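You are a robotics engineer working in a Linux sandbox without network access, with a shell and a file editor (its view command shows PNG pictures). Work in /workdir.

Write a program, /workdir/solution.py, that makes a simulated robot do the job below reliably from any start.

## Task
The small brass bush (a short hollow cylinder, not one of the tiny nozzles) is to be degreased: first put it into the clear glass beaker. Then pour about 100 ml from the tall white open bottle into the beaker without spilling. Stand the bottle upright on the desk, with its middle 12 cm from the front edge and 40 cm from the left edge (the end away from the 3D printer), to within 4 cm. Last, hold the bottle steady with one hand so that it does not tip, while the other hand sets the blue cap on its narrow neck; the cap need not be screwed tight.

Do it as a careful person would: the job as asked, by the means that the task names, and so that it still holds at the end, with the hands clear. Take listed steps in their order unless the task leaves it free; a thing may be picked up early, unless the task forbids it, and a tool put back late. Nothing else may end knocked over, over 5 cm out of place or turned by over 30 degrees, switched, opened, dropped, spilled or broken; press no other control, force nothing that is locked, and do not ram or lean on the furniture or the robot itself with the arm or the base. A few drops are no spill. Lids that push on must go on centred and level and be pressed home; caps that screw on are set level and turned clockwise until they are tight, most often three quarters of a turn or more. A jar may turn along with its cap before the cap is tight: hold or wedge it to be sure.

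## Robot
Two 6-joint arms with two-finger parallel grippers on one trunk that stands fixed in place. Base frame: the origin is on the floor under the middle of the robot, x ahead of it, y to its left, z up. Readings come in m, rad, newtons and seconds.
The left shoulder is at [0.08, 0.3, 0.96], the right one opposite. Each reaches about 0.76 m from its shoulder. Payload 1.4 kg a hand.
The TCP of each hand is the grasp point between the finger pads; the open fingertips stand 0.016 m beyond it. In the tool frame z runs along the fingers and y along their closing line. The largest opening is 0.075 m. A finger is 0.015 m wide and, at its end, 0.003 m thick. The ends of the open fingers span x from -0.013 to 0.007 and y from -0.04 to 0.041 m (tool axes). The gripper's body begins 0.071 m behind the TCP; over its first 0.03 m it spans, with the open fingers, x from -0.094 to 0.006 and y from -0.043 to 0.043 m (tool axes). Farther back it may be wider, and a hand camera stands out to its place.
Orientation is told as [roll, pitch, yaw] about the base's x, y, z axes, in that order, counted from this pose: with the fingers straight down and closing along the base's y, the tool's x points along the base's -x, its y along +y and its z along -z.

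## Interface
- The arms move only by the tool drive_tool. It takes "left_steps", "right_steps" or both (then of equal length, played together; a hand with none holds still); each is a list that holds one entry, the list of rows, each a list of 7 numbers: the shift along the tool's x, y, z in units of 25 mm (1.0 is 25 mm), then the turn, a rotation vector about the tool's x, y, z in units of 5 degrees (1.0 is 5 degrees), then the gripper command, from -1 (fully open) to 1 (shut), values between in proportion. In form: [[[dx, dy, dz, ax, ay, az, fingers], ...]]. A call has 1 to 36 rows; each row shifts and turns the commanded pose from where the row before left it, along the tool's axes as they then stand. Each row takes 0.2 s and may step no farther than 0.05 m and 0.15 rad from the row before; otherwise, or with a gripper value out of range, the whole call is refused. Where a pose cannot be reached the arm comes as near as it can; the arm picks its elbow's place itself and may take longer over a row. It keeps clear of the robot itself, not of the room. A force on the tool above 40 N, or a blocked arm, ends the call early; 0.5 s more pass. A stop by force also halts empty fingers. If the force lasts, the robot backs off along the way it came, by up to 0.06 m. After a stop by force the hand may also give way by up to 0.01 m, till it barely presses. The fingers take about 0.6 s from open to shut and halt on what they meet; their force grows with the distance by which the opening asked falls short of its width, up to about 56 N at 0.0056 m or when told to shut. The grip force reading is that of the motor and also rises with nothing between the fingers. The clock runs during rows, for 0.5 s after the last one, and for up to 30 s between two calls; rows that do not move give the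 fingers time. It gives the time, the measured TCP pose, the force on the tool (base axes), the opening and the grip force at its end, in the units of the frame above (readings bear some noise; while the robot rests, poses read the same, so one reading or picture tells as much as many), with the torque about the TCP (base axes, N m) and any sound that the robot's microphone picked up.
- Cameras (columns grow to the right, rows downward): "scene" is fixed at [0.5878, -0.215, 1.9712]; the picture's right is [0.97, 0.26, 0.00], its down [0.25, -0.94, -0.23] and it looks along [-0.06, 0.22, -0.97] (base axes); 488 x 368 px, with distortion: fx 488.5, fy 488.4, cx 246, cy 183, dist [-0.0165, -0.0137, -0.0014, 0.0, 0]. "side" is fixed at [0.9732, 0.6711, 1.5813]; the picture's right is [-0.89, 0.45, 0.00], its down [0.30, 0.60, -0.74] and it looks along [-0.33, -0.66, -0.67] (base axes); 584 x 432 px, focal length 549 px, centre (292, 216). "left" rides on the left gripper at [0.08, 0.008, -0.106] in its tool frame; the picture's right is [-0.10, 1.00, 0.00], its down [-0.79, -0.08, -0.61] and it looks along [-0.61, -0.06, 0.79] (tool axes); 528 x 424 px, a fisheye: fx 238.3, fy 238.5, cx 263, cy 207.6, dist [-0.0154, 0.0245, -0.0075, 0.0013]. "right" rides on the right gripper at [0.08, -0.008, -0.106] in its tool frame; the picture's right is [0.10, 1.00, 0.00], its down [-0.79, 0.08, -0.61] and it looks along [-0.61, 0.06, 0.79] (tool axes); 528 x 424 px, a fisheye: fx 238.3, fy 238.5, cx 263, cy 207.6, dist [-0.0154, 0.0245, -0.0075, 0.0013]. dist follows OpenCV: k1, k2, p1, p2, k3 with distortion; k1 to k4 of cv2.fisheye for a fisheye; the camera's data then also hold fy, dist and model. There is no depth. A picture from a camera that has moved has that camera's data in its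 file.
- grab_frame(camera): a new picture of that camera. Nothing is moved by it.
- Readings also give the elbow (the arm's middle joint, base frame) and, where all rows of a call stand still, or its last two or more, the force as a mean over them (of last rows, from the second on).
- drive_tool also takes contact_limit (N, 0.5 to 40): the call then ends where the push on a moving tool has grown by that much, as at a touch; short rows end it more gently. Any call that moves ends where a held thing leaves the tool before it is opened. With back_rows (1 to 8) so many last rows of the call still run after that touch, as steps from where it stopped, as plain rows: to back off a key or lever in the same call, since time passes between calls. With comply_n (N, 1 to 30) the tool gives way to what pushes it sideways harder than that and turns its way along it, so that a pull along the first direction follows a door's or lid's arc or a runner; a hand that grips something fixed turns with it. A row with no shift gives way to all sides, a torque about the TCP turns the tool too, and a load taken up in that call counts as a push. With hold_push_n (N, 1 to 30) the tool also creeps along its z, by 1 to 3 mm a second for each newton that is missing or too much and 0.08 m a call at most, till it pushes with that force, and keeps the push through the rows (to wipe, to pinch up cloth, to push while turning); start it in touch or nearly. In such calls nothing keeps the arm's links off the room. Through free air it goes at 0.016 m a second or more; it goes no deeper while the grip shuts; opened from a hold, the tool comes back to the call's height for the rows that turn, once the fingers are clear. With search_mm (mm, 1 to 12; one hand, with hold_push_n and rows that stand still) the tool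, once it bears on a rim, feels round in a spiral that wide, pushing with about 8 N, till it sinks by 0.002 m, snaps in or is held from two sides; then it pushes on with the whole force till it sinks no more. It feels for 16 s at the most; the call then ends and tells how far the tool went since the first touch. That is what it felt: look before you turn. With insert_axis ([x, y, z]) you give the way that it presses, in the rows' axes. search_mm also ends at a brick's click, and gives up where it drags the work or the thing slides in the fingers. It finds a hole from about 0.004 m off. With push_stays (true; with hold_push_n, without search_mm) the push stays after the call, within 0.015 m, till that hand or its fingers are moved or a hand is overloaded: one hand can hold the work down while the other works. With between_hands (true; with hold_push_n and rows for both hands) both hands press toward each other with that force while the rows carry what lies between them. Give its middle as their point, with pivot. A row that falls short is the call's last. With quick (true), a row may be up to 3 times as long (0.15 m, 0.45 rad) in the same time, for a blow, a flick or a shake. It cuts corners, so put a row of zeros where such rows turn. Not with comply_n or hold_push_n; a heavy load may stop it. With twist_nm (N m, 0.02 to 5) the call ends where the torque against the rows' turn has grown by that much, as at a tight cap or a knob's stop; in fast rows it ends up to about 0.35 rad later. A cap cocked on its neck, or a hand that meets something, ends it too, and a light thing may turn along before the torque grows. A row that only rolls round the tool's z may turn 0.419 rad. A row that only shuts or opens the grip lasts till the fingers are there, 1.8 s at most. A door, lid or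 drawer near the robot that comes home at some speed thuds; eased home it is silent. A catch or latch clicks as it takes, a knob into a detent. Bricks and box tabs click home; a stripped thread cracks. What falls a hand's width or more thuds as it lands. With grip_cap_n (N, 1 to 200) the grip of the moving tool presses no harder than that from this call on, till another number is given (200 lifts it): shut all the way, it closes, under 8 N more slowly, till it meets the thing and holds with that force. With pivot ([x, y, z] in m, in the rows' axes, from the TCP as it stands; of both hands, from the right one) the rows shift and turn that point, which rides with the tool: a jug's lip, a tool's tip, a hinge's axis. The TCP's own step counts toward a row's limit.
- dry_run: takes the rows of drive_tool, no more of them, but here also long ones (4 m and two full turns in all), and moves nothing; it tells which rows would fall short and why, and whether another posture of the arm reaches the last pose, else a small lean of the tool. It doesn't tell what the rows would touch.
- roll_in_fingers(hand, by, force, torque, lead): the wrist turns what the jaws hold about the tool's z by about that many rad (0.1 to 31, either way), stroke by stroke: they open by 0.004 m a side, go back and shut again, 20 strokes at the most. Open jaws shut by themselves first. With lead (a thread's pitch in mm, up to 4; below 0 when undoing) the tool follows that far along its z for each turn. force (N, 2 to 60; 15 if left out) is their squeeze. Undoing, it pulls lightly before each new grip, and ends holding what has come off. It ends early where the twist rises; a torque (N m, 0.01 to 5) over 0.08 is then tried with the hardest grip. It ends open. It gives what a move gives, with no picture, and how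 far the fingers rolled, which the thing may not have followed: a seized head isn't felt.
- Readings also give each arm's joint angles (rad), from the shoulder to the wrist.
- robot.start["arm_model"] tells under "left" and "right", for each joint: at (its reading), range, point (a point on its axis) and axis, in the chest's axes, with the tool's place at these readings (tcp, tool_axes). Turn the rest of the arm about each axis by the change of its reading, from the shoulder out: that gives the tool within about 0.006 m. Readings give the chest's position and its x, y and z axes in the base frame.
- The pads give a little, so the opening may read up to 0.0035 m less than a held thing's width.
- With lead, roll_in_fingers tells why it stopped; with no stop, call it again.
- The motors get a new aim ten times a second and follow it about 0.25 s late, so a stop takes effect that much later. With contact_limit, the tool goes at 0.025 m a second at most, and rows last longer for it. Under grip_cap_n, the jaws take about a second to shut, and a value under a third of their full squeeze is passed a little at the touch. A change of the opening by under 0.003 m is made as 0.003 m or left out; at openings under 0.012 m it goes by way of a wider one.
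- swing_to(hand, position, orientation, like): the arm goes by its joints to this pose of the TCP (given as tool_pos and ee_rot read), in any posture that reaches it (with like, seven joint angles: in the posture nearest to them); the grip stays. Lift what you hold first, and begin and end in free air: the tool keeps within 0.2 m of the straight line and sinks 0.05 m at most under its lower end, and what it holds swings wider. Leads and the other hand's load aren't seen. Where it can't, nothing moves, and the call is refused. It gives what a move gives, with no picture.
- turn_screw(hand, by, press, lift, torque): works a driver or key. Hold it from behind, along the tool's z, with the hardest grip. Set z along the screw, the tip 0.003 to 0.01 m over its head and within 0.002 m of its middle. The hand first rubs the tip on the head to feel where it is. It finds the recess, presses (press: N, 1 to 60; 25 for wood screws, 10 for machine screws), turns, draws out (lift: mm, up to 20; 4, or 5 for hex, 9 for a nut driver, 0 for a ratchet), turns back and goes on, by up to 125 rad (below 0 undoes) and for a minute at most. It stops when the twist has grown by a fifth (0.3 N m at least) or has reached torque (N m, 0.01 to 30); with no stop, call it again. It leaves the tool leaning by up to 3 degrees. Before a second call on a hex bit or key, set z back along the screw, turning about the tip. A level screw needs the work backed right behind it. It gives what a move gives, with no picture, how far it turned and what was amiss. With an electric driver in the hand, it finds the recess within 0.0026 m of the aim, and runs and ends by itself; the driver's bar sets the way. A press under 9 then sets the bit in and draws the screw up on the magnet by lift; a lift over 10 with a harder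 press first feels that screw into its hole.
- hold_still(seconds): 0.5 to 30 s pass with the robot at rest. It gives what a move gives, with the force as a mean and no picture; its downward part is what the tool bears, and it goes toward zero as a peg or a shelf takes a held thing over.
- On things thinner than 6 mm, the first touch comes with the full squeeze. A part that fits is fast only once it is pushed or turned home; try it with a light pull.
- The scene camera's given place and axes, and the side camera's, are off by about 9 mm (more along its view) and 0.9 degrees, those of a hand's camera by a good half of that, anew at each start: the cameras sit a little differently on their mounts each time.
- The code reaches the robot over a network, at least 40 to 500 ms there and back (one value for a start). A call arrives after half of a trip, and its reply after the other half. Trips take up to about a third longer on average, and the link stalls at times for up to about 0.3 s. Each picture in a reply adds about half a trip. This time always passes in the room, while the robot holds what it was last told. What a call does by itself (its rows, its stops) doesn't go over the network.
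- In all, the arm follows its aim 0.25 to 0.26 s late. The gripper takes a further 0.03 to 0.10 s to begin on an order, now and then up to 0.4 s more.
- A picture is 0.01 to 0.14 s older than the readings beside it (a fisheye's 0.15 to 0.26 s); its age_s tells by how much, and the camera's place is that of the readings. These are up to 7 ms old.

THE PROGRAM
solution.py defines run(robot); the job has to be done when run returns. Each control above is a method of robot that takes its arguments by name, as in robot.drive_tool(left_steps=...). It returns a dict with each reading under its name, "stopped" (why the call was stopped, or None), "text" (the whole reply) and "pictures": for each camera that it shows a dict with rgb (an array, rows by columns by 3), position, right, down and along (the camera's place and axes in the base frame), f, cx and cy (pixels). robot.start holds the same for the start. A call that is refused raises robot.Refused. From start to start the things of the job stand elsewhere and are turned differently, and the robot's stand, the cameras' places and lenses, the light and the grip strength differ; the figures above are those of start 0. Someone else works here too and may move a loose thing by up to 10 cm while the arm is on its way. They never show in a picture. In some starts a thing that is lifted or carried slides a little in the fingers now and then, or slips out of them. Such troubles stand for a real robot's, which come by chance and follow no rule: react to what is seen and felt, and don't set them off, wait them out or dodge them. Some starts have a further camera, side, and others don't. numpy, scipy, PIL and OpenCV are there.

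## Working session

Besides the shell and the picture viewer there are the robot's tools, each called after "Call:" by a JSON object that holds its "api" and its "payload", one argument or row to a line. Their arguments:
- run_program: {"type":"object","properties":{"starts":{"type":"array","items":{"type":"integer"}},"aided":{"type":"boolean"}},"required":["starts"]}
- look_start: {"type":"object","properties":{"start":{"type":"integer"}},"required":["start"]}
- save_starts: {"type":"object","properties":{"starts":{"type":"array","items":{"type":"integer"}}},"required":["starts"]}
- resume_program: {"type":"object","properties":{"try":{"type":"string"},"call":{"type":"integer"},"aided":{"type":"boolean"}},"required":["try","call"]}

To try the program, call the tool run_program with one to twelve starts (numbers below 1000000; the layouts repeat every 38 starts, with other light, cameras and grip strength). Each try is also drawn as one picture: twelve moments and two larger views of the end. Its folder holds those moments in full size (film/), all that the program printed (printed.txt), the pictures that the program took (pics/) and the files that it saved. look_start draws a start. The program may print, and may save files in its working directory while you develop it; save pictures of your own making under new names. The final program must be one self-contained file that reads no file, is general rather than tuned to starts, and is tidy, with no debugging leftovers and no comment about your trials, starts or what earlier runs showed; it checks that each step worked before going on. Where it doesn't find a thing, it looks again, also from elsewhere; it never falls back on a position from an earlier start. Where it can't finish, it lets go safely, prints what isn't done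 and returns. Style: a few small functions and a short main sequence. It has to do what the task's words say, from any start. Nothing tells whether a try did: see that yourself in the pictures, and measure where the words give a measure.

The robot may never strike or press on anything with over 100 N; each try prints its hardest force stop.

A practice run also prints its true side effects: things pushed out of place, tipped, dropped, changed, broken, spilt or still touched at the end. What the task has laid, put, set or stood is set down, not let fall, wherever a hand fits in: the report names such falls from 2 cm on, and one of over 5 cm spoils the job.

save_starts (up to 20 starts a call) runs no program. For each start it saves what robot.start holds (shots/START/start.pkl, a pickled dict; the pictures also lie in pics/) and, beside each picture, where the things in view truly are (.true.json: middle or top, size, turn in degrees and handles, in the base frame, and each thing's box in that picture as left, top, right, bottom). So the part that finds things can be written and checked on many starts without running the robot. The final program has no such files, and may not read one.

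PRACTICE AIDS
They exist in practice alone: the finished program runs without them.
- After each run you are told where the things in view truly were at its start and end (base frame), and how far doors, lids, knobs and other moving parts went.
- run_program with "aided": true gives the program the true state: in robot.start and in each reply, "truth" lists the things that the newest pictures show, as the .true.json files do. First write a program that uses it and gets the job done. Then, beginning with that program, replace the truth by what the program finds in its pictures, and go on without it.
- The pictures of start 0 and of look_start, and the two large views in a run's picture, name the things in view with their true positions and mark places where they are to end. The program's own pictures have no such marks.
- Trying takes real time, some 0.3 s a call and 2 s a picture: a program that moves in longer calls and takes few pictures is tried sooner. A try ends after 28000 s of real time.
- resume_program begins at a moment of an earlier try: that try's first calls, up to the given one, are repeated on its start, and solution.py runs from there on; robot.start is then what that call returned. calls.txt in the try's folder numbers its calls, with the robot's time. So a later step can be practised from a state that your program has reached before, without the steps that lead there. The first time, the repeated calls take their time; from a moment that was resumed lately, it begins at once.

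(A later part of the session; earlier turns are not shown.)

```bash
cd /workdir && cat dev/src/30_scene.py dev/src/40_steps.py
```

```text
# ---------------------------------------------------------------- the desk

WORK_AREA = np.array([[0.15, -0.36], [0.9, 0.36]])


def edge_contrast(views, axis, level, span, outward):
    """How clearly the dark desk ends along each of the lines at which coordinate axis has a level."""
    points = np.zeros((len(level), 40, 3)) + DESK_HEIGHT * Z
    points[..., axis], points[..., 1 - axis] = level[:, None], np.linspace(*span, 40)
    total, seen = 0, 0
    for view in views:
        inner, outer = (view.project(points + side * outward * np.eye(3)[axis]) for side in (-0.006, 0.006))
        above = (level - place(view.camera)[axis]) * outward > 0
        weight = sample(view.free, inner) * sample(view.free, outer) * above[:, None]
        shade = view.logs.mean(-1)
        total = total + (weight * np.clip(sample(shade, outer) - sample(shade, inner), -0.5, 0.5)).sum(-1)
        seen = seen + weight.sum(-1)
    return 2 * total / (seen + 20)


def find_corner(views):
    """The desk's front left corner."""
    fronts = np.arange(0.05, 0.6, 0.002)
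    depthwise = (edge_contrast(views, 0, fronts, (-0.15, 0.2), -1)
                 + edge_contrast(views, 0, fronts + DESK_DEPTH, (-0.05, 0.2), 1))
    front = fronts[depthwise.argmax()]
    lefts = np.arange(0.1, 0.55, 0.002)
    sideways = edge_contrast(views, 1, lefts, (front + 0.05, front + DESK_DEPTH - 0.05), 1)
    if min(depthwise.max(), sideways.max()) < 0.3:
        return None
    return np.array([front, lefts[(sideways > 0.2).argmax()] + 0.006, DESK_HEIGHT])


class Scene:
    """Where the things stand, and the views that tell so."""

    def __init__(self, arms):
        self.arms, self.views, self.sightings = arms, [], []
        self.spots, self.corner = {}, None

    def refit(self, scales=(1,)):
        calibrate(self.arms, self.views, self.sightings, scales)

    def sight(self, view, thing, spot, slack=0.004):
        """Enters the thing's outline in this view as evidence, if it shows well at that spot."""
        pose, (seen,), share = measure([view], thing, shift(spot), slack)
        if share > 0.4:
            self.sightings.append((view, spot, seen))
        return place(pose) if share > 0.4 else None

    def first_fit(self):
        """Calibrates from scratch by the two things that a single picture shows for sure."""
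        self.sightings = []
        self.refit((8, 4, 2, 1))
        for thing in (CAP, BOTTLE):
            finds = []
            for view in self.views:
                foot, score = search([view], thing, *WORK_AREA, width=3.5)
                pose, (seen,), share = measure([view], thing, shift(foot), 0.02, spans=(8, 5, 3, 2))
                if score > 0.5 and share > 0.5:
                    finds.append((view, place(pose), seen))
            if finds:
                spot = np.median([foot for _, foot, _ in finds], axis=0) * [1, 1, 0] + DESK_HEIGHT * Z
                self.sightings += [(view, spot, seen) for view, foot, seen in finds if norm(foot - spot) < 0.07]
        self.refit((4, 2, 1))

    def study(self):
        """Finds the desk and the things in all views so far. Tells whether none is missing."""
        self.first_fit()
        self.corner = find_corner(self.views)
        if self.corner is None:
            return False
        self.spots, self.sightings = {}, []
        for thing in (BOTTLE, CAP, BUSH, BEAKER):
            spot, score = search(self.views, thing, *self.desk_area(), taken=self.taken(thing))
            DBG(thing.name, round(score, 2), end=' ')
            if score > 0.35:
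                self.spots[thing] = spot
                for view in self.views:
                    self.sight(view, thing, spot)
        self.refit()
        return len(self.spots) == 4

    def desk_area(self):
        return self.corner[:2] + [0, -0.66], self.corner[:2] + [DESK_DEPTH, 0]

    def taken(self, but):
        return [(spot, thing.radius) for thing, spot in self.spots.items() if thing is not but]

    def space(self, arm, skip=(), more=(), other=None):
        """What the arm must keep clear of. other may give the other arm's joints and hand as they will be."""
        if self.corner is None:
            blocks = [box((0.15, -1, 0), (1, 1, 0.9))]
        else:
            blocks = [*FURNISHINGS + np.r_[self.corner, np.zeros(4)]]
        for thing, spot in self.spots.items():
            if thing not in skip:
                blocks += [post(*spot[:2], radius, height, spot[2]) for radius, height in thing.profile[1::2]]
        partner = self.partner(arm)
        return Space(arm, [TRUNK, *blocks, *more], arm_balls(partner, *other or (partner.joints, partner.hand)))

    def partner(self, arm):
        return self.arms[1 - self.arms.index(arm)]

    def travel(self, arm, pose, speed=1.0):
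        """Takes the hand to the pose by a clear way."""
        for _ in range(3):
            route = self.space(arm).route(pose, arm.hand)
            if route is None:
                break
            if all(arm.follow(joints, speed) for joints in route if abs(joints - arm.joints).max() > 0.03):
                return arm.settle(pose, 0.004, 3)
        raise Trouble(f'the {arm.name} arm finds no clear way')

    def park(self, arm):
        self.travel(arm, posture(arm, *PARKED))

    def find(self, view, thing):
        """The thing's foot as this view shows it, or None. A thing that has been moved gets a new spot."""
        spot = self.spots[thing]
        width = np.clip(0.9 / norm(spot - place(view.camera)), 2, 6)
        foot, score = search([view], thing, spot[:2] - 0.015, spot[:2] + 0.015, width)
        if score < 0.7:
            other, rival = search([view], thing, spot[:2] - 0.13, spot[:2] + 0.13, width, self.taken(thing))
            DBG('    find', thing.name, round(score, 2), round(rival, 2), (other - spot).round(3))
            if rival > max(score + 0.25, 0.65):
                foot, score, self.spots[thing] = other, rival, other
        pose, (seen,), share = measure([view], thing, shift(foot), 0.006, spans=(8, 5, 3, 2))
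        if score < 0.35 or share < 0.4:
            return None
        self.sightings.append((view, self.spots[thing], seen))
        return place(pose)

    def watch(self, arm):
        """Takes a picture and learns from it. Gives the things that it shows."""
        view = arm.look()
        self.views.append(view)
        shown = [thing for thing in list(self.spots) if self.find(view, thing) is not None]
        self.refit()
        return shown

    def seek(self, thing):
        raise Trouble('seek ' + thing.name)

    def glance(self, arm, thing, foot):
        """The foot of a thing close by, as seen from where the hand is now; None if it is not there."""
        pose, _, share = measure([arm.look()], thing, shift(foot), 0.003, spans=(10, 6, 3, 2))
        DBG('    glance', thing.name, (1e3 * (place(pose) - foot)).round(1), round(share, 2))
        return place(pose) if share > 0.25 else None


# ---------------------------------------------------------------- survey

# Poses of the left hand, mirrored for the right one: x, y, z, and yaw and tilt in degrees.
PARKED = (0.27, 0.33, 1.03, 0, 12)
LOOKOUTS = (((0.28, 0.17, 1.0, -18, 10), (0.42, 0.02, 1.0, -12, 20), (0.52, 0.12, 1.0, -62, 30)),
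            ((0.4, 0.2, 1.0, -35, 20), (0.54, 0.1, 0.99, -5, 38), (0.42, -0.03, 0.98, -35, 30)))


def posture(arm, x, y, z, yaw, tilt):
    return shift([x, y * arm.side, z]) @ pointing(radians(yaw) * arm.side, radians(tilt))


def sight_fingertips(scene, arm):
    """Holds the fingers up against the wall, open and shut, to learn how the camera sits."""
    for across in (0.08, 0.02, 0.14):
        arm.follow(arm.joints_for(posture(arm, 0.48, across * arm.side, 0.99, -5, 50)))
        for width in (0, FULL_OPENING):
            arm.open(width)
            view = arm.look()
            arm.tips += fingertips(view)
        scene.views.append(view)
        if len(arm.tips) >= 3:
            break


def survey(scene):
    """Looks over the desk with both hands, from more places if need be, until all things are found."""
    for arm in scene.arms:
        arm.glide(posture(arm, *PARKED), speed=1.0)
    for lookouts in LOOKOUTS:
        for arm in scene.arms:
            for lookout in lookouts:
                arm.follow(arm.joints_for(posture(arm, *lookout)))
                scene.views.append(arm.look())
            if not arm.tips:
                sight_fingertips(scene, arm)
            arm.follow(arm.joints_for(posture(arm, *PARKED)))
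        if scene.study():
            return
    raise Trouble('not all things are found')


# ---------------------------------------------------------------- picking up

PAD = np.array([-0.003, 0.0, 0.009])       # where the fingertips bear on a small thing


def risk(margins):
    return np.where(margins > 0, np.exp(-margins.clip(0) / 0.005), np.inf)


def pinches(arm, thing, spot, opening, tilts, rolls):
    """Ways down to a fingertip grasp of a small thing, from its foot; and what speaks against each."""
    yaw, tilt, roll, high, back = grid(radians(np.arange(-80, 81, 10)), radians(tilts), radians(rolls),
                                       (0.004, 0.007, 0.009, 0.011), (0, 0.03))
    bearing = pointing(yaw + arm.azimuth(spot), tilt) @ turn(Z, roll)
    held, apart = (carry(bearing, FINGERTIP - PAD + np.outer([half, -half - 0.003], Y))[..., 2]
                   for half in (thing.radius - 0.0015, opening / 2 + 0.0015))
    height = high - held.max(-1)
    grasps = shift(height[:, None] * Z) @ bearing @ shift(-PAD)
    away = 0.055 * Z + back[:, None] * unit(arm.base - spot)
    ways = shift(away[:, None] * [[1], [0.35], [0]]) @ grasps[:, None]
    faults = np.exp((high - 0.014) / 0.003) + 0.5 * roll ** 2 + 0.01 * (abs(yaw) + abs(tilt - 0.5))
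    keep = height + apart.min(-1) > 0
    return ways[keep], faults[keep]


def close_in(scene, thing, plan):
    """Brings an open hand round the thing, by the way that plan() gives. Gives the arm and the way as gone."""
    for _ in range(5):
        spot = scene.spots[thing].copy()
        arm, opening, way = plan()
        if abs(arm.opening - opening) > 0.004:
            arm.open(opening)
        scene.travel(arm, shift(spot) @ way[0])
        if thing not in scene.watch(arm):
            scene.seek(thing)
        elif norm(scene.spots[thing] - spot) < 0.015:
            arm, _, way = plan(arm)
            foot = scene.spots[thing]
            scene.travel(arm, shift(foot) @ way[0])
            for pose in way[1:]:
                foot = scene.glance(arm, thing, foot)
                if foot is None or not arm.glide(shift(foot) @ pose, 0.015):
                    break
                arm.settle(shift(foot) @ pose, 0.0015, 4)
                DBG('  at', (1e3 * (place(arm.pose) - place(shift(foot) @ pose))).round(1), np.degrees(arm.aim - arm.joints).round(1))
            else:
                return arm, shift(foot) @ way, foot
            arm.glide(shift(scene.spots[thing]) @ way[0])
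    raise Trouble(f'the {thing.name} cannot be reached')


def holds(arm):
    """Whether the fingers are still as far apart as the load is wide."""
    return arm.load is not None and arm.opening > 1.6 * arm.load.radius - 0.003


def pick_up(scene, thing, plan, force):
    """Grasps and lifts the thing. Gives the arm that holds it."""
    for _ in range(4):
        arm, way, foot = close_in(scene, thing, plan)
        opening = arm.opening
        arm.squeeze(force)
        arm.load, arm.hold = thing, inv(arm.pose) @ shift(foot)
        DBG('  grasped', arm.opening)
        if not holds(arm):
            arm.open(opening)
        arm.glide(shift(0.04 * Z) @ arm.pose if thing is BOTTLE and holds(arm) else way[0])
        if holds(arm):
            del scene.spots[thing]
            return arm
        arm.open(opening)
    raise Trouble(f'the {thing.name} does not stay in the fingers')


# ---------------------------------------------------------------- the bush

def plan_bush(scene, arms):
    spot, options = scene.spots[BUSH], []
    for arm in arms:
        for opening, rolls in ((0.04, (0,)), (0.03, (-30, -20, 20, 30))):
            ways, faults = pinches(arm, BUSH, spot, opening, (0, 15, 30, 40, 45, 49, 52, 54, 56, 58, 60, 62), rolls)
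            margins = scene.space(arm, [BUSH]).margins(shift(spot) @ ways, Hand(opening))
            faults = faults + risk(margins)
            options.append((faults.min(), arm, opening, ways[faults.argmin()]))
            if faults.min() < 0.2:
                break
    fault, *choice = min(options, key=lambda option: option[0])
    DBG('  plan_bush', round(fault, 2), choice[0].name, choice[1], 'yaw,tilt,roll', np.degrees(Rotation.from_matrix(choice[2][-1][:3, :3]).as_euler('ZYZ') * [1, -1, 1] + [0, np.pi, 0]).round(), 'z', place(choice[2][-1])[2].round(4))
    if fault == np.inf:
        raise Trouble('the bush is out of reach')
    return choice


def plan_drop(scene, arm):
    """The way down into the beaker, from its foot, that takes the held bush deepest."""
    spot = scene.spots[BEAKER]
    yaw, tilt, ahead = grid(radians(np.arange(-60, 61, 15)), radians(np.arange(0, 95, 5)), np.arange(-0.012, 0.017, 0.004))
    heading = yaw + arm.azimuth(spot)
    poses = turn(Z, heading) @ shift(ahead[:, None] * X) @ pointing(0, tilt) @ shift(-PAD)
    points = carry(poses, hand_points(0.022, 0.003))
    depth = np.where(norm(points[..., :2], axis=-1) > BEAKER.radius - 0.006, points[..., 2], 1).min(-1)
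    ways = np.stack([shift(Z * (BEAKER.height + 0.03)) @ poses, shift(np.outer(BEAKER.height - depth, Z)) @ poses], 1)
    faults = risk(scene.space(arm, [BEAKER]).margins(shift(spot) @ ways, arm.hand)) - 20 * depth + 0.01 * abs(yaw)
    i = faults.argmin(); DBG('  plan_drop', faults[i].round(2), np.degrees([yaw[i], tilt[i]]), ahead[i].round(3), 'depth', depth[i].round(3))
    if faults.min() == np.inf:
        raise Trouble('the beaker is out of reach')
    return ways[faults.argmin()]


def drop_bush(scene):
    arm = pick_up(scene, BUSH, lambda *arm: plan_bush(scene, arm or scene.arms), 20)
    for _ in range(3):
        spot, way = scene.spots[BEAKER].copy(), plan_drop(scene, arm)
        scene.travel(arm, shift(spot) @ way[0])
        if BEAKER in scene.watch(arm) and norm(scene.spots[BEAKER] - spot) < 0.015:
            break
    foot = scene.glance(arm, BEAKER, scene.spots[BEAKER])
    arm.settle(shift(foot) @ way[0])
    arm.glide(shift(foot) @ way[1], 0.01)
    DBG('  in beaker', (1e3 * place(arm.pose - shift(foot) @ way[1])).round(1), arm.opening)
    arm.look()
    arm.open(0.022)
    arm.glide(shift(foot) @ way[0], 0.015)
    arm.look()
    scene.park(arm)
```

```bash
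cd /workdir && cat dev/src/50_bottle.py dev/src/60_cap.py dev/x3.py dev/rec.py dev/lg.py dev/off.py dev/feas.py
```

```text
# ---------------------------------------------------------------- pouring

GOAL = np.array([0.12, -0.40, 0.0])         # from the desk's front left corner
NECK = BOTTLE.profile[-1][0]
POUR_ANGLES = radians([30, 45, 60, 75, 90, 105])
BEAKER_BORE, BEAKER_FLOOR = 0.0335, 0.004
WANTED_ML = 100


def side_grasps(scene, arm, tilt, height, depth):
    """Ways to a grasp round the bottle's body, from its foot; and what speaks against each."""
    spot, yaw = scene.spots[BOTTLE], radians(np.arange(-90, 91, 10))
    stops = shift([(-0.09, 0, 0.025), (-0.055, 0, 0.003), (depth, 0, 0)])
    ways = shift(height * Z) @ turn(Z, yaw + arm.azimuth(spot))[:, None] @ stops @ pointing(0, radians(tilt))
    space = scene.space(arm, [BOTTLE], [post(*spot[:2], NECK - 0.005, BOTTLE.height, DESK_HEIGHT)])
    return ways, risk(space.margins(shift(spot) @ ways, Hand())) + 0.01 * abs(yaw)


def tipped(mouth, spin, angle):
    """The bottle's pose when it is tipped by angle along the x of a pose over the beaker's rim."""
    back = np.interp(angle, radians([0, 45, 75]), (0.075, 0.016, 0.012))
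    above = np.interp(angle, radians([0, 45, 60, 80]), (0.09, 0.066, 0.052, 0.034))
    lip = shift(np.stack([-back, 0 * back, above], -1))
    return mouth @ lip @ turn(Y, angle) @ shift([-NECK, 0, -BOTTLE.height]) @ turn(Z, spin)


def plan_pour(scene, arm, hold):
    """What speaks against the best way to pour; its mouth, from the beaker's foot, and its spin."""
    spot = scene.spots[BEAKER]
    heading, twist, lift, short = grid(radians(np.arange(-120, 121, 10)), radians(np.arange(-90, 91, 10)),
                                       (0, 0.012), (0, 0.012))
    offset = np.outer(BEAKER.height + lift, Z) + np.outer(short, unit((arm.base - spot) * [1, 1, 0]))
    mouth, spin = shift(offset) @ turn(Z, heading + arm.azimuth(spot)), twist - np.arctan2(*inv(hold)[1::-1, 2])
    ways = shift(spot) @ tipped(mouth[:, None], spin[:, None], POUR_ANGLES) @ inv(hold)
    stream = post(*spot[:2], 0.012, BEAKER.height + 0.03, DESK_HEIGHT)
    faults = risk(scene.space(arm, [BOTTLE], [stream]).margins(ways, Hand(2 * BOTTLE.radius)))
    usable = faults < np.inf
    faults[usable] += risk(scene.space(arm, [BOTTLE, BEAKER]).margins(ways[usable], Hand(2 * BOTTLE.radius, BOTTLE, hold)))
    faults += 3 * lift + 15 * short + 0.1 * (heading * arm.side > 0)
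    best = faults.argmin()
    DBG('  plan_pour', faults[best].round(2), np.degrees([heading[best], twist[best]]).round(), lift[best], short[best])
    return faults[best], mouth[best], spin[best]


def plan_stand(scene, arm, hold):
    """What speaks against the best way to stand the bottle at its goal, and the way: above, down, away."""
    spin, x, y = grid(radians(np.arange(0, 360, 10)), (0, -0.012, 0.012), (0, -0.012, 0.012))
    down = shift(scene.corner + GOAL + np.outer(x, X) + np.outer(y, Y)) @ turn(Z, spin) @ inv(hold)
    away = 0.02 * Z - 0.085 * unit(down[:, :3, 2] * [1, 1, 0])
    ways = np.stack([shift(0.04 * Z) @ down, down, shift(away) @ down], 1)
    space = scene.space(arm, [BOTTLE, CAP])
    faults = (risk(space.margins(ways[:, :2], Hand(FULL_OPENING, BOTTLE, hold))) + risk(space.margins(ways[:, 2:], Hand()))
              + 5 * np.hypot(x, y) + 0.01 * abs(arm.joints_for(down)[:, 4]))
    return faults.min(), ways[faults.argmin()]


def plan_bottle(scene, arms):
    """The arm and the grasp of the bottle that also serve for pouring and for standing it."""
    spot, options = scene.spots[BOTTLE], []
    for arm in sorted(arms, key=lambda arm: norm(spot - arm.base)):
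        for tilt, height in ((75, 0.085), (65, 0.085), (85, 0.1), (55, 0.085)):
            ways, faults = side_grasps(scene, arm, tilt, height, 0.004)
            way = ways[faults.argmin()]
            if faults.min() < 1 and not any(option[0] < 0.2 for option in options):
                later = plan_pour(scene, arm, inv(way[-1]))[0] + plan_stand(scene, arm, inv(way[-1]))[0]
                options.append((faults.min() + later + 0.1 * (norm(spot - arm.base) > norm(spot - scene.partner(arm).base)), arm, way))
                DBG('  plan_bottle', arm.name, tilt, options[-1][0].round(2))
    fault, arm, way = min(options, key=lambda option: option[0], default=(np.inf, None, None))
    if fault == np.inf:
        raise Trouble('the bottle cannot be poured from where things stand')
    return arm, FULL_OPENING, way


def plan_watch(scene, arm, bottles):
    """A pose from which the free hand's camera sees the beaker's inside and the bottle at its poses."""
    spot, pourer = scene.spots[BEAKER], scene.partner(arm)
    around, away, height, yaw, tilt = grid(radians(np.arange(0, 360, 15)), (0.17, 0.21, 0.25, 0.3, 0.36), (0.13, 0.17, 0.21),
                                           radians([-45, -30, 30, 45]), radians([10, 25, 40, 55]))
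    eyes = spot + place(turn(Z, around) @ shift(np.outer(away, -X))) + np.outer(height, Z)
    poses = shift(eyes) @ pointing(around + yaw, tilt) @ shift(-place(arm.mount))
    keep = arm.room(poses) > 0.008
    poses, eyes, around, away, height = (a[keep] for a in (poses, eyes, around, away, height))
    view = [view for view in scene.views if view.arm is arm and view.opening > 0.07][-1]
    shown = [sample(view.free, view.pixels(carry(inv(poses @ arm.mount), points))).mean(-1)
             for points in (spot + thing_points(BEAKER) * [1.2, 1.2, 0.7], carry(bottles[3], thing_points(BOTTLE)))]
    space = scene.space(arm, other=(pourer.joints_for(bottles @ inv(pourer.hold)), pourer.hand))
    sight = np.linspace(eyes, spot + 0.02 * Z, 12, axis=1)[:, :-2]
    hidden = np.min([tree.query(sight)[0] - radius for radius, tree in space.trees.items()], (0, 2)) < 0.03
    across = np.cos(around - np.arctan2(*bottles[3, 1::-1, 2]))
    faults = 5 * (1 - shown[0]) + 1 - shown[1] + hidden + away + abs(height / away - 0.7) / 5 + 0.2 * abs(across - 0.1)
    best = np.argsort(faults)[:300]
    faults = faults[best] + 3 * risk(space.margins(poses[best, None], Hand()) - 0.005)
    i = best[faults.argmin()]; DBG('  plan_watch', faults.min().round(2), 'around', np.degrees(around[i]).round(), away[i], height[i], 'shown', shown[0][i].round(2), shown[1][i].round(2), hidden[i], across[i].round(2))
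    if faults.min() == np.inf:
        raise Trouble('there is no place to watch the beaker from')
    return poses[best[faults.argmin()]]


class Gauge:
    """Reads the beaker's filling from the bluish tint that the liquid gives its far wall."""

    def __init__(self, view, foot):
        self.heights = np.arange(BEAKER_FLOOR - 0.012, 0.065, 0.00025)
        far = np.arctan2(*(foot - place(view.camera))[1::-1]) + radians(np.linspace(-45, 45, 41))
        ring = place(turn(Z, far) @ shift(BEAKER_BORE * X))
        self.pixels = view.project(foot + ring + self.heights[:, None, None] * Z)
        self.empty = self.tint(view)

    def tint(self, view):
        return sample(view.logs[..., 2] - view.logs[..., 0], self.pixels)

    def read(self, view):
        """Millilitres in the beaker."""
        change = np.median(self.tint(view) - self.empty, axis=1)
        change -= np.median(change[-40:])
        full = change[self.heights < BEAKER_FLOOR - 0.002].mean()
        level = self.heights[np.cumsum(change - full / 2).argmax()] - BEAKER_FLOOR
        DBG('    gauge %.3f %.1f' % (full, level * 1e3))
        return max(level, 0.0003) * np.pi * BEAKER_BORE ** 2 * 1e6 if full > 0.03 else 0.0


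def check_hold(view, arm):
    """Measures how the load sits in the arm's hand. Tells whether the view showed it."""
    expected = arm.pose @ arm.hold
    pose, _, share = measure([view], arm.load, expected, 0.004, 0.04, spans=(10, 6, 3, 2))
    DBG('    hold', (1e3 * place(pose @ shift(arm.load.height * Z) - expected @ shift(arm.load.height * Z))).round(1), np.degrees(rotation_vector(inv(expected) @ pose)).round(1), round(share, 2))
    if share > 0.25:
        arm.hold = inv(arm.pose) @ pose
    return share > 0.25


def pour(scene, arm):
    watcher = scene.partner(arm)
    watcher.open()
    for _ in range(4):
        spot = scene.spots[BEAKER].copy()
        fault, mouth, spin = plan_pour(scene, arm, arm.hold)
        if fault == np.inf:
            raise Trouble('the bottle cannot be brought over the beaker')
        scene.travel(watcher, plan_watch(scene, watcher, shift(spot) @ tipped(mouth, spin, POUR_ANGLES)))
        if BEAKER not in scene.watch(watcher):
            scene.seek(BEAKER)
        elif norm(scene.spots[BEAKER] - spot) < 0.015:
            break
    else:
        raise Trouble('the beaker is not found')
    foot = scene.spots[BEAKER]

    def tool(angle):
        return shift(foot) @ tipped(mouth, spin, radians(angle)) @ inv(arm.hold)

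    scene.travel(arm, tool(30), 0.6)
    view = watcher.look()
    check_hold(view, arm)
    foot = place(measure([view], BEAKER, shift(foot), 0.002)[0])
    arm.follow(arm.joints_for(tool(np.arange(35, 56, 5))), 0.5)
    arm.settle(tool(55), 0.003, 3)
    view = watcher.look()
    check_hold(view, arm)
    gauge = Gauge(view, foot)
    angle, poured, then = 55, 0.0, arm.time
    while angle < 112:
        arm.follow(arm.joints_for(tool(angle)), 0.5)
        view = watcher.look(0)
        before, poured = poured, gauge.read(view)
        rate, then = max(poured - before, 0) / (arm.time - then), arm.time
        DBG('  pour %.1f true %.1f ml %.1f rate %.1f t %.1f' % (angle, np.degrees(np.arccos((arm.pose @ arm.hold)[2, 2])), poured, rate, then), (1e3 * place(arm.pose @ arm.hold @ shift([0, 0, .155]) - tool(angle) @ arm.hold @ shift([0, 0, .155]))).round(1))
        if poured + 1.0 * rate > WANTED_ML - 2:
            break
        if not poured:
            check_hold(view, arm)
        angle += 3 if not poured else np.clip(0.25 * (min(10, 3 + (WANTED_ML - poured) / 6) - rate), 0, 2)
    arm.follow(arm.joints_for(tool(np.linspace(angle - 5, 55, 5))))
    view = watcher.look(3)
    DBG('  poured', gauge.read(view))
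    arm.follow(arm.joints_for(tool(np.arange(50, -1, -10))), 0.6)
    arm.glide(shift(0.02 * Z) @ arm.pose)
    view = watcher.look()
    check_hold(view, arm)
    DBG('  poured', gauge.read(view))


def stand_bottle(scene, arm):
    corner = find_corner(scene.views)
    DBG('  corner', scene.corner.round(3), corner)
    if corner is not None and norm(corner - scene.corner) < 0.03:
        scene.corner = corner
    fault, (above, down, away) = plan_stand(scene, arm, arm.hold)
    if fault == np.inf:
        raise Trouble("the bottle's goal is out of reach")
    scene.travel(arm, above, 0.6)
    arm.glide(down, 0.01)
    DBG('  down', (1e3 * place(arm.pose - down)).round(1))
    arm.glide(shift(-0.004 * Z) @ down)
    DBG('  down', (1e3 * place(arm.pose - down)).round(1))
    scene.spots[BOTTLE] = place(arm.pose @ arm.hold) * [1, 1, 0] + DESK_HEIGHT * Z
    arm.open()
    arm.glide(away, 0.02)


# ---------------------------------------------------------------- the cap

SEAT_DEPTH = 0.009          # how far the cap sinks over the neck


def on_neck(gap):
    return shift(np.multiply.outer(BOTTLE.height + np.asarray(gap), Z))


def plan_cap(scene, arm):
    """A grasp of the cap with which the hand also reaches the bottle's neck at its goal."""
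    spot, goal = scene.spots[CAP], scene.corner + GOAL
    ways, faults = pinches(arm, CAP, spot, 0.055, (0, 15, 25, 35, 42, 48, 52, 55), (0,))
    heading = np.arctan2(-ways[:, -1, 0, 1], ways[:, -1, 1, 1])
    at_neck = shift(goal) @ on_neck(0.02) @ turn(Z, arm.azimuth(goal) - heading) @ ways[:, -1]
    faults += risk(scene.space(arm, [CAP]).margins(shift(spot) @ ways, Hand(0.055))) + risk(arm.room(at_neck) - 0.012)
    way = ways[faults.argmin()]; DBG('  plan_cap', faults.min().round(2), np.degrees([heading[faults.argmin()] - arm.azimuth(spot), np.arccos(-way[-1][2, 2])]).round())
    if faults.min() == np.inf:
        raise Trouble('the cap is out of reach')
    return arm, 0.055, ways[faults.argmin()]


def plan_seat(scene, arm, other=None):
    """What speaks against the best way to bring the cap onto the neck, and the cap's spin in it."""
    spins = turn(Z, radians(np.arange(0, 360, 6)))
    ways = shift(scene.spots[BOTTLE]) @ on_neck([0.025, -SEAT_DEPTH]) @ spins[:, None] @ inv(arm.hold)
    faults = risk(scene.space(arm, [BOTTLE], other=other).margins(ways, Hand(0.042, CAP, arm.hold)))
    faults += 0.02 * abs(arm.joints_for(ways[:, 0])[:, 4])
    return faults.min(), spins[faults.argmin()]


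def plan_steady(scene, arm):
    """A grasp of the standing bottle that leaves the other hand room at the neck."""
    options = []
    for tilt, height in ((75, 0.078), (80, 0.087), (85, 0.096), (90, 0.104)):
        for way, fault in zip(*side_grasps(scene, arm, tilt, height, -0.005)):
            if fault < 0.5:
                holding = arm.joints_for(shift(scene.spots[BOTTLE]) @ way[-1]), Hand(2 * BOTTLE.radius)
                options.append((fault + plan_seat(scene, scene.partner(arm), holding)[0], way))
    fault, way = min(options, key=lambda option: option[0], default=(np.inf, None))
    if fault == np.inf:
        raise Trouble('the two hands have no room at the bottle')
    DBG('  plan_steady', round(fault, 2), np.degrees([np.arctan2(way[-1][1, 2], way[-1][0, 2]), np.arccos(-way[-1][2, 2])]).round())
    return arm, FULL_OPENING, way


def set_cap(scene, arm):
    holder, way, foot = close_in(scene, BOTTLE, lambda *_: plan_steady(scene, scene.partner(arm)))
    holder.squeeze(25)
    spin = plan_seat(scene, arm)[1]
    bottle = shift(scene.spots[BOTTLE])
    scene.travel(arm, bottle @ on_neck(0.025) @ spin @ inv(arm.hold))
    for gap in (0.012, 0.005, 0.005, 0.005):
        view = arm.look()
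        check_hold(view, arm)
        bottle, _, share = measure([view], BOTTLE, bottle, 0.005, 0.01, spans=(10, 6, 3, 2))
        DBG('  bottle', (1e3 * (place(bottle) - scene.spots[BOTTLE])).round(1), round(share, 2), 'cap off', (1e3 * place(inv(bottle @ on_neck(0)) @ arm.pose @ arm.hold)).round(1))
        arm.settle(bottle @ on_neck(gap) @ spin @ inv(arm.hold), 0.001, 3)
    arm.look(); holder.look()
    for gap in (0.002, -0.002, -0.006, -0.010):
        arm.follow(arm.joints_for(bottle @ on_neck(gap) @ spin @ inv(arm.hold)), 0.5)
        DBG('  seat', gap, (1e3 * place(inv(bottle @ on_neck(0)) @ arm.pose @ arm.hold)).round(1))
    arm.look()
    arm.open(0.042)
    arm.look()
    arm.glide(shift(0.04 * Z) @ arm.pose)
    arm.look()
    holder.open()
    holder.glide(way[0], 0.02)
    scene.park(arm)
    scene.park(holder)


def run(robot):
    scene = Scene([Arm(robot, 'left'), Arm(robot, 'right')])
    survey(scene)
    DBG(scene.corner, [len(a.tips) for a in scene.arms])
    drop_bush(scene)
    arm = pick_up(scene, BOTTLE, lambda *arm: plan_bottle(scene, arm or scene.arms), 40)
    pour(scene, arm)
    capper = pick_up(scene, CAP, lambda *_: plan_cap(scene, scene.partner(arm)), 15)
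    scene.park(capper)
    stand_bottle(scene, arm)
    set_cap(scene, capper)


# ======== DEV recorder
import pickle as _pk, traceback as _tb
np.set_printoptions(formatter={'float':lambda x:'%.4g'%x}, linewidth=200)
_dbg=open('dbg.txt','w')
def DBG(*a,**k): print(*a,**k,file=_dbg,flush=True)
class _Rec:
    def __init__(s, robot):
        s._r = robot; s.start = robot.start; s.Refused = robot.Refused; s.log = [('start', {}, robot.start)]
    def __getattr__(s, n):
        def call(**kw):
            r = getattr(s._r, n)(**kw); s.log.append((n, kw, r))
            if n=='grab_frame' and 'SCENE' in globals():
                r['state']=dict(errors=[a.errors.copy() for a in SCENE.arms],spots={t.name:p.copy() for t,p in SCENE.spots.items()},hold=[a.hold for a in SCENE.arms])
                DBG('  pic %d (call %d) %s'%(sum(l[0]==n for l in s.log)-1,len(s.log)-1,kw['camera']))
            if r.get('stopped'): print('  [call %d %s stopped: %s]' % (len(s.log) - 1, n, r['stopped'])); DBG('  [call %d stopped: %s]' % (len(s.log) - 1, r['stopped']))
            return r
        return call
_init=Scene.__init__
def _i(s,arms):
    global SCENE; SCENE=s; _init(s,arms)
Scene.__init__=_i
_run = run
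def run(robot):
    global REC
    REC = _Rec(robot)
    try: _run(REC)
    finally: _pk.dump(REC.log, open('log.pkl', 'wb'))
# python3 dev/lg.py RUN calls a b  |  pics i,j,k [zoom]
from off import *
def load(run):
    log=pickle.load(open(f'runs/{run}/log.pkl','rb')); R=type('R',(),{'start':log[0][2]}); arms={h:Arm(R,h) for h in('left','right')}
    return log,arms
def views(run,idx=None):
    log,arms=load(run); out=[]; last=log[0][2]; i=0
    for n,k,r in log:
        if n=='grab_frame':
            h=k['camera']
            if h in arms and (idx is None or i in idx):
                import copy; a=copy.copy(arms[h]); st=r['state']; a.errors=st['errors'][h=='right']; a.note(last)
                v=View(a,r['pictures'][h],last[h+'_grip_width']); v.state=st; v.i=i; v.last=last
                o=copy.copy(arms['left' if h=='right' else 'right']); o.errors=st['errors'][h!='right']; o.note(last); v.other=o; out.append(v)
            i+=1
        elif 'left_tool_pos' in r: last=r
    return out
if __name__=='__main__':
    run=sys.argv[1]
    if sys.argv[2]=='calls':
        log,arms=load(run); E=None
        for i,(n,k,r) in enumerate(log):
            if 'state' in r: E=r['state']['errors']
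            if int(sys.argv[3])<=i<=int(sys.argv[4]) and n=='drive_tool':
                h='left' if 'left_steps' in k else 'right'; a=arms[h]; a.note(r); a.errors=E[h=='right']; rows=np.array(k[h+'_steps'][0])
                print(i,h[0],'t%.1f'%r['time'],'n%d'%len(rows),'d',rows[:,:3].sum(0)*25,'p',place(a.pose)*1e3,'q',np.degrees(a.joints).round().astype(int),'f',np.array(r[h+'_ft_force']).round().astype(int),'w%.1f'%(a.opening*1e3),'STOP' if r['stopped'] else '')
    else:
        idx=[int(x) for x in sys.argv[3].split(',')]; z=float(sys.argv[4]) if len(sys.argv)>4 else 1; ims=[]
        for v in views(run,idx):
            by={t.name:t for t in NAMES}; it=[(by[n],shift(p)) for n,p in v.state['spots'].items()]
            im=cv2.resize(draw(v,it,mask=False),None,fx=z/2,fy=z/2,interpolation=cv2.INTER_AREA); cv2.putText(im,str(v.i),(4,16),0,.6,(0,255,255),2); ims.append(im)
        c=min(len(ims),int(1600//ims[0].shape[1])); ims+=[0*ims[0]]*(-len(ims)%c)
        cv2.imwrite('v/a.png',np.vstack([np.hstack(ims[i:i+c]) for i in range(0,len(ims),c)]))
# offline helpers: load program parts and logs
import sys,pickle,glob,os,time
os.chdir('/workdir'); sys.path.insert(0,'dev')
_src=''.join(open(f).read() for f in sorted(glob.glob('dev/src/*.py')))
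open('v/_all.py','w').write(_src); exec(compile(_src,'v/_all.py','exec'))
DBG=lambda *a,**k:None
from mont import mont
from summ import truth
np.set_printoptions(formatter={'float':lambda x:'%5.1f'%x},linewidth=220)
NAMES={BUSH:'brass bush',BEAKER:'lab beaker',BOTTLE:'alcohol bottle',CAP:'alcohol bottle cap'}
def tfoot(s,th): return np.r_[truth(s%38)[NAMES[th]]['centre'][:2],.75]
def gam(im,g=0.7): return (255*(np.clip(im,0,255)/255.)**g).astype(np.uint8)[...,::-1].copy()
class FakeArm:
    def __init__(s,name,st):
        s.name=name; s.base=np.array([.06,.3 if name=='left' else -.3,.96]); s.errors=np.zeros(18); s.tips=[]
        T=shift(st[name+'_tool_pos'])@turn(Rotation.from_euler('xyz',st[name+'_ee_rot']).as_rotvec())@turn(Y,np.pi)
        s.mount=inv(T)@camera_pose(st['pictures'][name])
def loadviews(run):
    log=pickle.load(open(glob.glob(f'runs/{run}/log.pkl')[0],'rb')); st=log[0][2]
    arms={h:FakeArm(h,st) for h in('left','right')}; V=[]; last=st
    for n,k,r in log:
        if n=='grab_frame': h=k['camera']; V.append(View(arms[h],r['pictures'][h],last[h+'_grip_width']))
        elif 'left_tool_pos' in r: last=r
    return list(arms.values()),V
def draw(v,items=(),mask=True,z=2):
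    im=cv2.resize(gam(v.rgb),None,fx=z,fy=z,interpolation=cv2.INTER_CUBIC)
    if mask:
        c,_=cv2.findContours(np.uint8(v.free>.5),cv2.RETR_LIST,cv2.CHAIN_APPROX_SIMPLE); cv2.polylines(im,[x*z for x in c],True,(255,0,255))
    for th,pose in items:
        for u in silhouette(v,th,pose,8)[1]: cv2.circle(im,np.round((u+.5)*z-.5).astype(int).tolist(),0,(0,0,255))
    return im[::-1,::-1].copy()
def manh(v):
    n,mid,sig=v.lines; R=v.camera[:3,:3]; n=n@R.T; mid=mid@R.T; best=np.zeros(3)
    for step,k in((0.025,6),(0.008,3),(0.002,3)):
        G=best+step*np.stack(grid(*[np.arange(-k,k+1)]*3),-1); Rs=turn(G)[:,:3,:3]
        e=(np.abs(np.einsum('kij,nj->kni',Rs,n))/np.sqrt(1.05-np.einsum('kij,nj->kni',Rs,mid)**2)).min(2)
        sc=(np.exp(-0.5*e**2/(sig**2+(step/2)**2))/sig).sum(1); best=G[sc.argmax()]
    return best
from off import *
class FR:
    def __init__(s,n): s.start=pickle.load(open(f'shots/{n}/start.pkl','rb'))
def park(arm): return shift([.27,.33*arm.side,1.03])@pointing(0,radians(12))
def fake(n):
    r=FR(n); arms=[Arm(r,h) for h in('left','right')]; S=Scene(arms)
    for a in arms: a.joints=a.joints_for(park(a))
    S.corner=np.array(truth(n)['black desk top']['top'])+[-.3,.38,0]; S.spots={t:tfoot(n,t) for t in NAMES}
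    return S,arms
```

```bash
cd /workdir && cat runs/013_start13/dbg.txt | cut -c1-200; echo ------; cat runs/013_start1/dbg.txt | cut -c1-200 | tail -30; cat runs/013_start13/printed.txt | head -20
```

```text
  pic 0 (call 5) left
  pic 1 (call 8) left
  pic 2 (call 11) left
  pic 3 (call 15) left
  pic 4 (call 18) left
  pic 5 (call 22) right
  pic 6 (call 25) right
  pic 7 (call 28) right
  pic 8 (call 32) right
  pic 9 (call 35) right
bottle 0.73 cap 1.0 brass bush 0.93 beaker 0.8 [0.244 0.346 0.75] [3, 3]
  plan_bush 0.55 left 0.03 yaw,tilt,roll [-20 58 20] z 0.0199
  pic 10 (call 43) left
    find bottle 0.0 0.0 [-0.136 -0.136 0]
    find cap 0.0 0.0 [-0.136 -0.058 0]
    find beaker 0.0 0.48 [-0.069 0.133 0]
  plan_bush 0.55 left 0.03 yaw,tilt,roll [-20 58 20] z 0.0199
  pic 11 (call 46) left
    glance brass bush [1.8 -1.9 -1.4] 0.74
  at [2.1 -1.8 7.6] [-0.1 -0 -1.6 1 0 0.2]
  pic 12 (call 55) left
    glance brass bush [3.1 -1.1 1.3] 0.96
  [call 57 stopped: stopped in row 2 (left hand): the force on the tool passed its limit at 40 N (the readings are from after the stop); the commanded pose is now the measured one]
  plan_bush 0.55 left 0.03 yaw,tilt,roll [-20 58 20] z 0.0199
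  pic 13 (call 62) left
    find bottle 0.0 0.0 [-0.136 -0.136 0]
    find cap 0.0 0.0 [-0.136 -0.058 0]
    find beaker 0.0 0.48 [-0.02 0.1 0]
  plan_bush 0.55 left 0.03 yaw,tilt,roll [-20 58 20] z 0.0199
  pic 14 (call 64) left
    glance brass bush [2.2 -0.2 -0.4] 0.73
  at [1.5 -0 5.3] [0 -0.4 0.2 -0.6 -0.1 0.1]
  pic 15 (call 73) left
    glance brass bush [1.9 -0.3 -0.5] 0.83
  at [-0.9 0.3 0.7] [0.1 1.2 -1.6 1.4 0.2 0.3]
  grasped 0.0149
  plan_drop -0.36 [0 20] 0.004 depth 0.019
  pic 16 (call 83) left
  pic 17 (call 85) left
    glance beaker [1.1 -0.4 -1.4] 0.77
  in beaker [-0.7 0.5 -0.5] 0.0149
  pic 18 (call 94) left
  pic 19 (call 101) left
  plan_pour 0.06 [90 -30] 0.012 0.0
  plan_bottle right 75 0.24
  plan_pour 0.06 [90 -30] 0.0 0.0
  plan_bottle right 65 0.1
  pic 20 (call 107) right
    find bottle 0.49 0.49 [0 -0.001 0]
    find beaker 0.53 0.56 [0.025 0.095 0]
  plan_pour 0.06 [90 -30] 0.012 0.0
  plan_bottle right 75 0.22
  plan_pour 0.06 [90 -30] 0.0 0.0
  plan_bottle right 65 0.1
  pic 21 (call 110) right
    glance bottle [-0.4 -0.4 1.3] 0.39
  at [0.1 -0.6 -0.2] [0.4 -0.2 0.5 -0.1 0.2 0.5]
  pic 22 (call 115) right
    glance bottle [0.7 2.5 -0.9] 0.38
  at [1.3 0.2 -0.3] [0.6 -0.4 0.3 -0.8 0.6 0.9]
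  grasped 0.065
  plan_pour 0.11 [90 -30] 0.0 0.0
  plan_watch 0.42 around 255.0 0.25 0.21 shown 1.0 1.0 False -0.34
  pic 23 (call 126) left
  pic 24 (call 132) left
    hold [2.5 4.7 -1.1] [-1.1 1.1 0] 0.82
  pic 25 (call 138) left
    hold [-2.3 3.5 -0.7] [0.2 0.3 -0] 0.71
  pic 26 (call 140) left
    gauge -0.001 -9.5
  pour 55.0 true 54.6 ml 0.0 rate 0.0 t 201.6 [-1.4 3.2 -2.5]
    hold [0 2.8 -0.1] [-0.1 0.5 0] 0.76
  pic 27 (call 142) left
    gauge -0.006 -12.0
  pour 58.0 true 57.4 ml 0.0 rate 0.0 t 202.6 [0.1 -0.6 -2.3]
    hold [0.5 1 1.2] [0.2 0.3 0] 0.72
  pic 28 (call 144) left
    gauge -0.000 -9.2
  pour 61.0 true 60.6 ml 0.0 rate 0.0 t 203.8 [3.2 -2 -3.2]
    hold [1.8 -0.3 0.7] [-0.1 0.4 0] 0.73
  pic 29 (call 146) left
    gauge -0.003 16.8
  pour 64.0 true 63.8 ml 0.0 rate 0.0 t 205.1 [0.1 0.4 -3.5]
    hold [-0.3 -0.2 0.1] [0.2 0 0] 0.69
  pic 30 (call 148) left
    gauge -0.004 -12.0
  pour 67.0 true 66.8 ml 0.0 rate 0.0 t 206.3 [0.6 0.3 -2.4]
    hold [-0.4 0.1 0.4] [0.3 -0.2 0] 0.72
  pic 31 (call 150) left
    gauge -0.002 29.8
  pour 70.0 true 70.1 ml 0.0 rate 0.0 t 207.5 [0.1 0.2 -1.9]
    hold [0.2 0.1 0.4] [0.1 0.2 0] 0.71
  pic 32 (call 152) left
    gauge -0.002 31.8
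  pour 73.0 true 72.8 ml 0.0 rate 0.0 t 208.8 [0.4 1 -1.8]
    hold [0.4 1.2 0.5] [-0.2 0.3 0] 0.66
  pic 33 (call 154) left
    gauge -0.007 -10.0
  pour 76.0 true 75.9 ml 0.0 rate 0.0 t 210.1 [0.6 -0.5 -3.1]
    hold [0.1 1 0.5] [0.1 0.4 -0] 0.61
  pic 34 (call 156) left
    gauge -0.002 32.0
  pour 79.0 true 78.9 ml 0.0 rate 0.0 t 211.3 [-0.6 0 -2.4]
    hold [0.2 0.4 0.6] [0.1 0 0] 0.58
  pic 35 (call 158) left
    gauge 0.000 -7.5
  pour 82.0 true 81.9 ml 0.0 rate 0.0 t 212.6 [0.3 1 0.5]
    hold [-0.1 0.1 -0.1] [0.2 0 -0] 0.67
  pic 36 (call 160) left
    gauge 0.100 1.3
  pour 85.0 true 85.0 ml 4.4 rate 3.7 t 213.8 [1 0.7 -1.2]
  pic 37 (call 162) left
    gauge 0.109 6.8
  pour 86.6 true 86.6 ml 23.8 rate 19.4 t 214.8 [0.2 -0.8 -3.8]
  pic 38 (call 164) left
    gauge 0.111 10.8
  pour 86.6 true 86.8 ml 37.9 rate 14.1 t 215.8 [-0.1 -0.5 -3.7]
  pic 39 (call 166) left
    gauge 0.117 14.8
  pour 86.6 true 86.7 ml 52.0 rate 14.1 t 216.8 [-0.4 0.6 -0.9]
  pic 40 (call 168) left
    gauge 0.123 15.0
  pour 86.6 true 86.8 ml 52.9 rate 0.9 t 217.8 [-0 0.7 -0.6]
  pic 41 (call 170) left
    gauge 0.113 17.5
  pour 88.6 true 88.1 ml 61.7 rate 8.8 t 218.8 [1.1 0.5 0]
  pic 42 (call 172) left
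    gauge 0.113 20.0
  pour 88.7 true 88.7 ml 70.5 rate 8.8 t 219.8 [0.5 0.3 -0.5]
  pic 43 (call 174) left
    gauge 0.111 21.8
  pour 88.7 true 88.7 ml 76.7 rate 6.2 t 220.8 [-0.5 -0.6 -0.1]
  pic 44 (call 176) left
    gauge 0.106 22.5
  pour 88.9 true 89.1 ml 79.3 rate 2.6 t 221.8 [-0.2 -1 -0.4]
  pic 45 (call 178) left
    gauge 0.099 26.8
  pour 89.9 true 89.8 ml 94.3 rate 15.0 t 222.8 [0.2 0.1 2.4]
  pic 46 (call 181) left
    gauge 0.092 28.3
  poured 99.599679042625
  pic 47 (call 185) left
    hold [-6.3 -0.2 -4.9] [-2.8 -1.7 -0] 0.83
    gauge 0.090 28.0
  poured 98.71826595375221
  plan_cap 0.8 [60 55]
  pic 48 (call 191) left
  plan_cap 0.81 [60 55]
  pic 49 (call 193) left
    glance cap [2.1 0.8 -0.8] 1.0
  at [-0.9 1.7 -3] [0.1 -0.5 -0.3 0.2 0 -0.1]
  pic 50 (call 202) left
    glance cap [2.7 0.3 0.7] 0.9
  at [0.3 -0.6 -1] [0.3 0.3 -0.3 1.2 0 -0]
  grasped 0.0323
------
  pic 8 (call 32) right
  pic 9 (call 35) right
bottle 0.65 cap 1.0 brass bush 0.96 beaker 0.86 [0.328 0.3 0.75] [3, 3]
  plan_bush 0.04 left 0.04 yaw,tilt,roll [-14 40 0] z 0.0201
  pic 10 (call 41) left
    find bottle 0.0 0.0 [-0.136 -0.136 0]
    find cap 0.0 0.01 [0.13 0.049 0]
    find beaker 0.49 0.6 [0.074 -0.069 0]
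  plan_bush 0.04 left 0.04 yaw,tilt,roll [-14 40 0] z 0.0201
  pic 11 (call 43) left
    glance brass bush [-2 0.5 1.3] 0.81
  at [0.5 0.1 0.3] [-0 0.9 -0.2 0.4 0.3 0.1]
  pic 12 (call 49) left
    glance brass bush [0.4 0.5 -0.7] 0.89
  at [-0.1 -0.5 -2.3] [0.1 -0.8 0.4 1 -0.2 0.3]
  grasped 0.015
  plan_drop -0.32 [0 25] 0.008 depth 0.016
  pic 13 (call 62) left
    find bottle 0.25 0.39 [0.045 -0.115 0]
    find cap 0.02 0.14 [0.124 -0.065 0]
  pic 14 (call 64) left
    glance beaker [-0 -1.5 -0.3] 0.67
  in beaker [3.3 -2.2 7.6] 0.015
  pic 15 (call 72) left
  pic 16 (call 78) left
  plan_pour 0.06 [70 -30] 0.012 0.0
  plan_bottle right 75 0.1
  pic 17 (call 83) right
    find bottle 0.3 0.31 [-0.118 -0.06 0]
    find cap 0.02 0.19 [-0.128 -0.028 0]
  [call 57 drive_tool stopped: stopped in row 2 (left hand): the force on the tool passed its limit at 40 N (the readings are from after the stop); the commanded pose is now the measured one]
Traceback (most recent call last):
  File "solution.py", line 1298, in run
    try: _run(REC)
         ~~~~^^^^^
  File "solution.py", line 1268, in run
    scene.park(capper)
    ~~~~~~~~~~^^^^^^^^
  File "solution.py", line 782, in park
    self.travel(arm, posture(arm, *PARKED))
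    ~~~~~~~~~~~^^^^^^^^^^^^^^^^^^^^^^^^^^^^
  File "solution.py", line 779, in travel
    raise Trouble(f'the {arm.name} arm finds no clear way')
<run_path>.Trouble: the left arm finds no clear way
```

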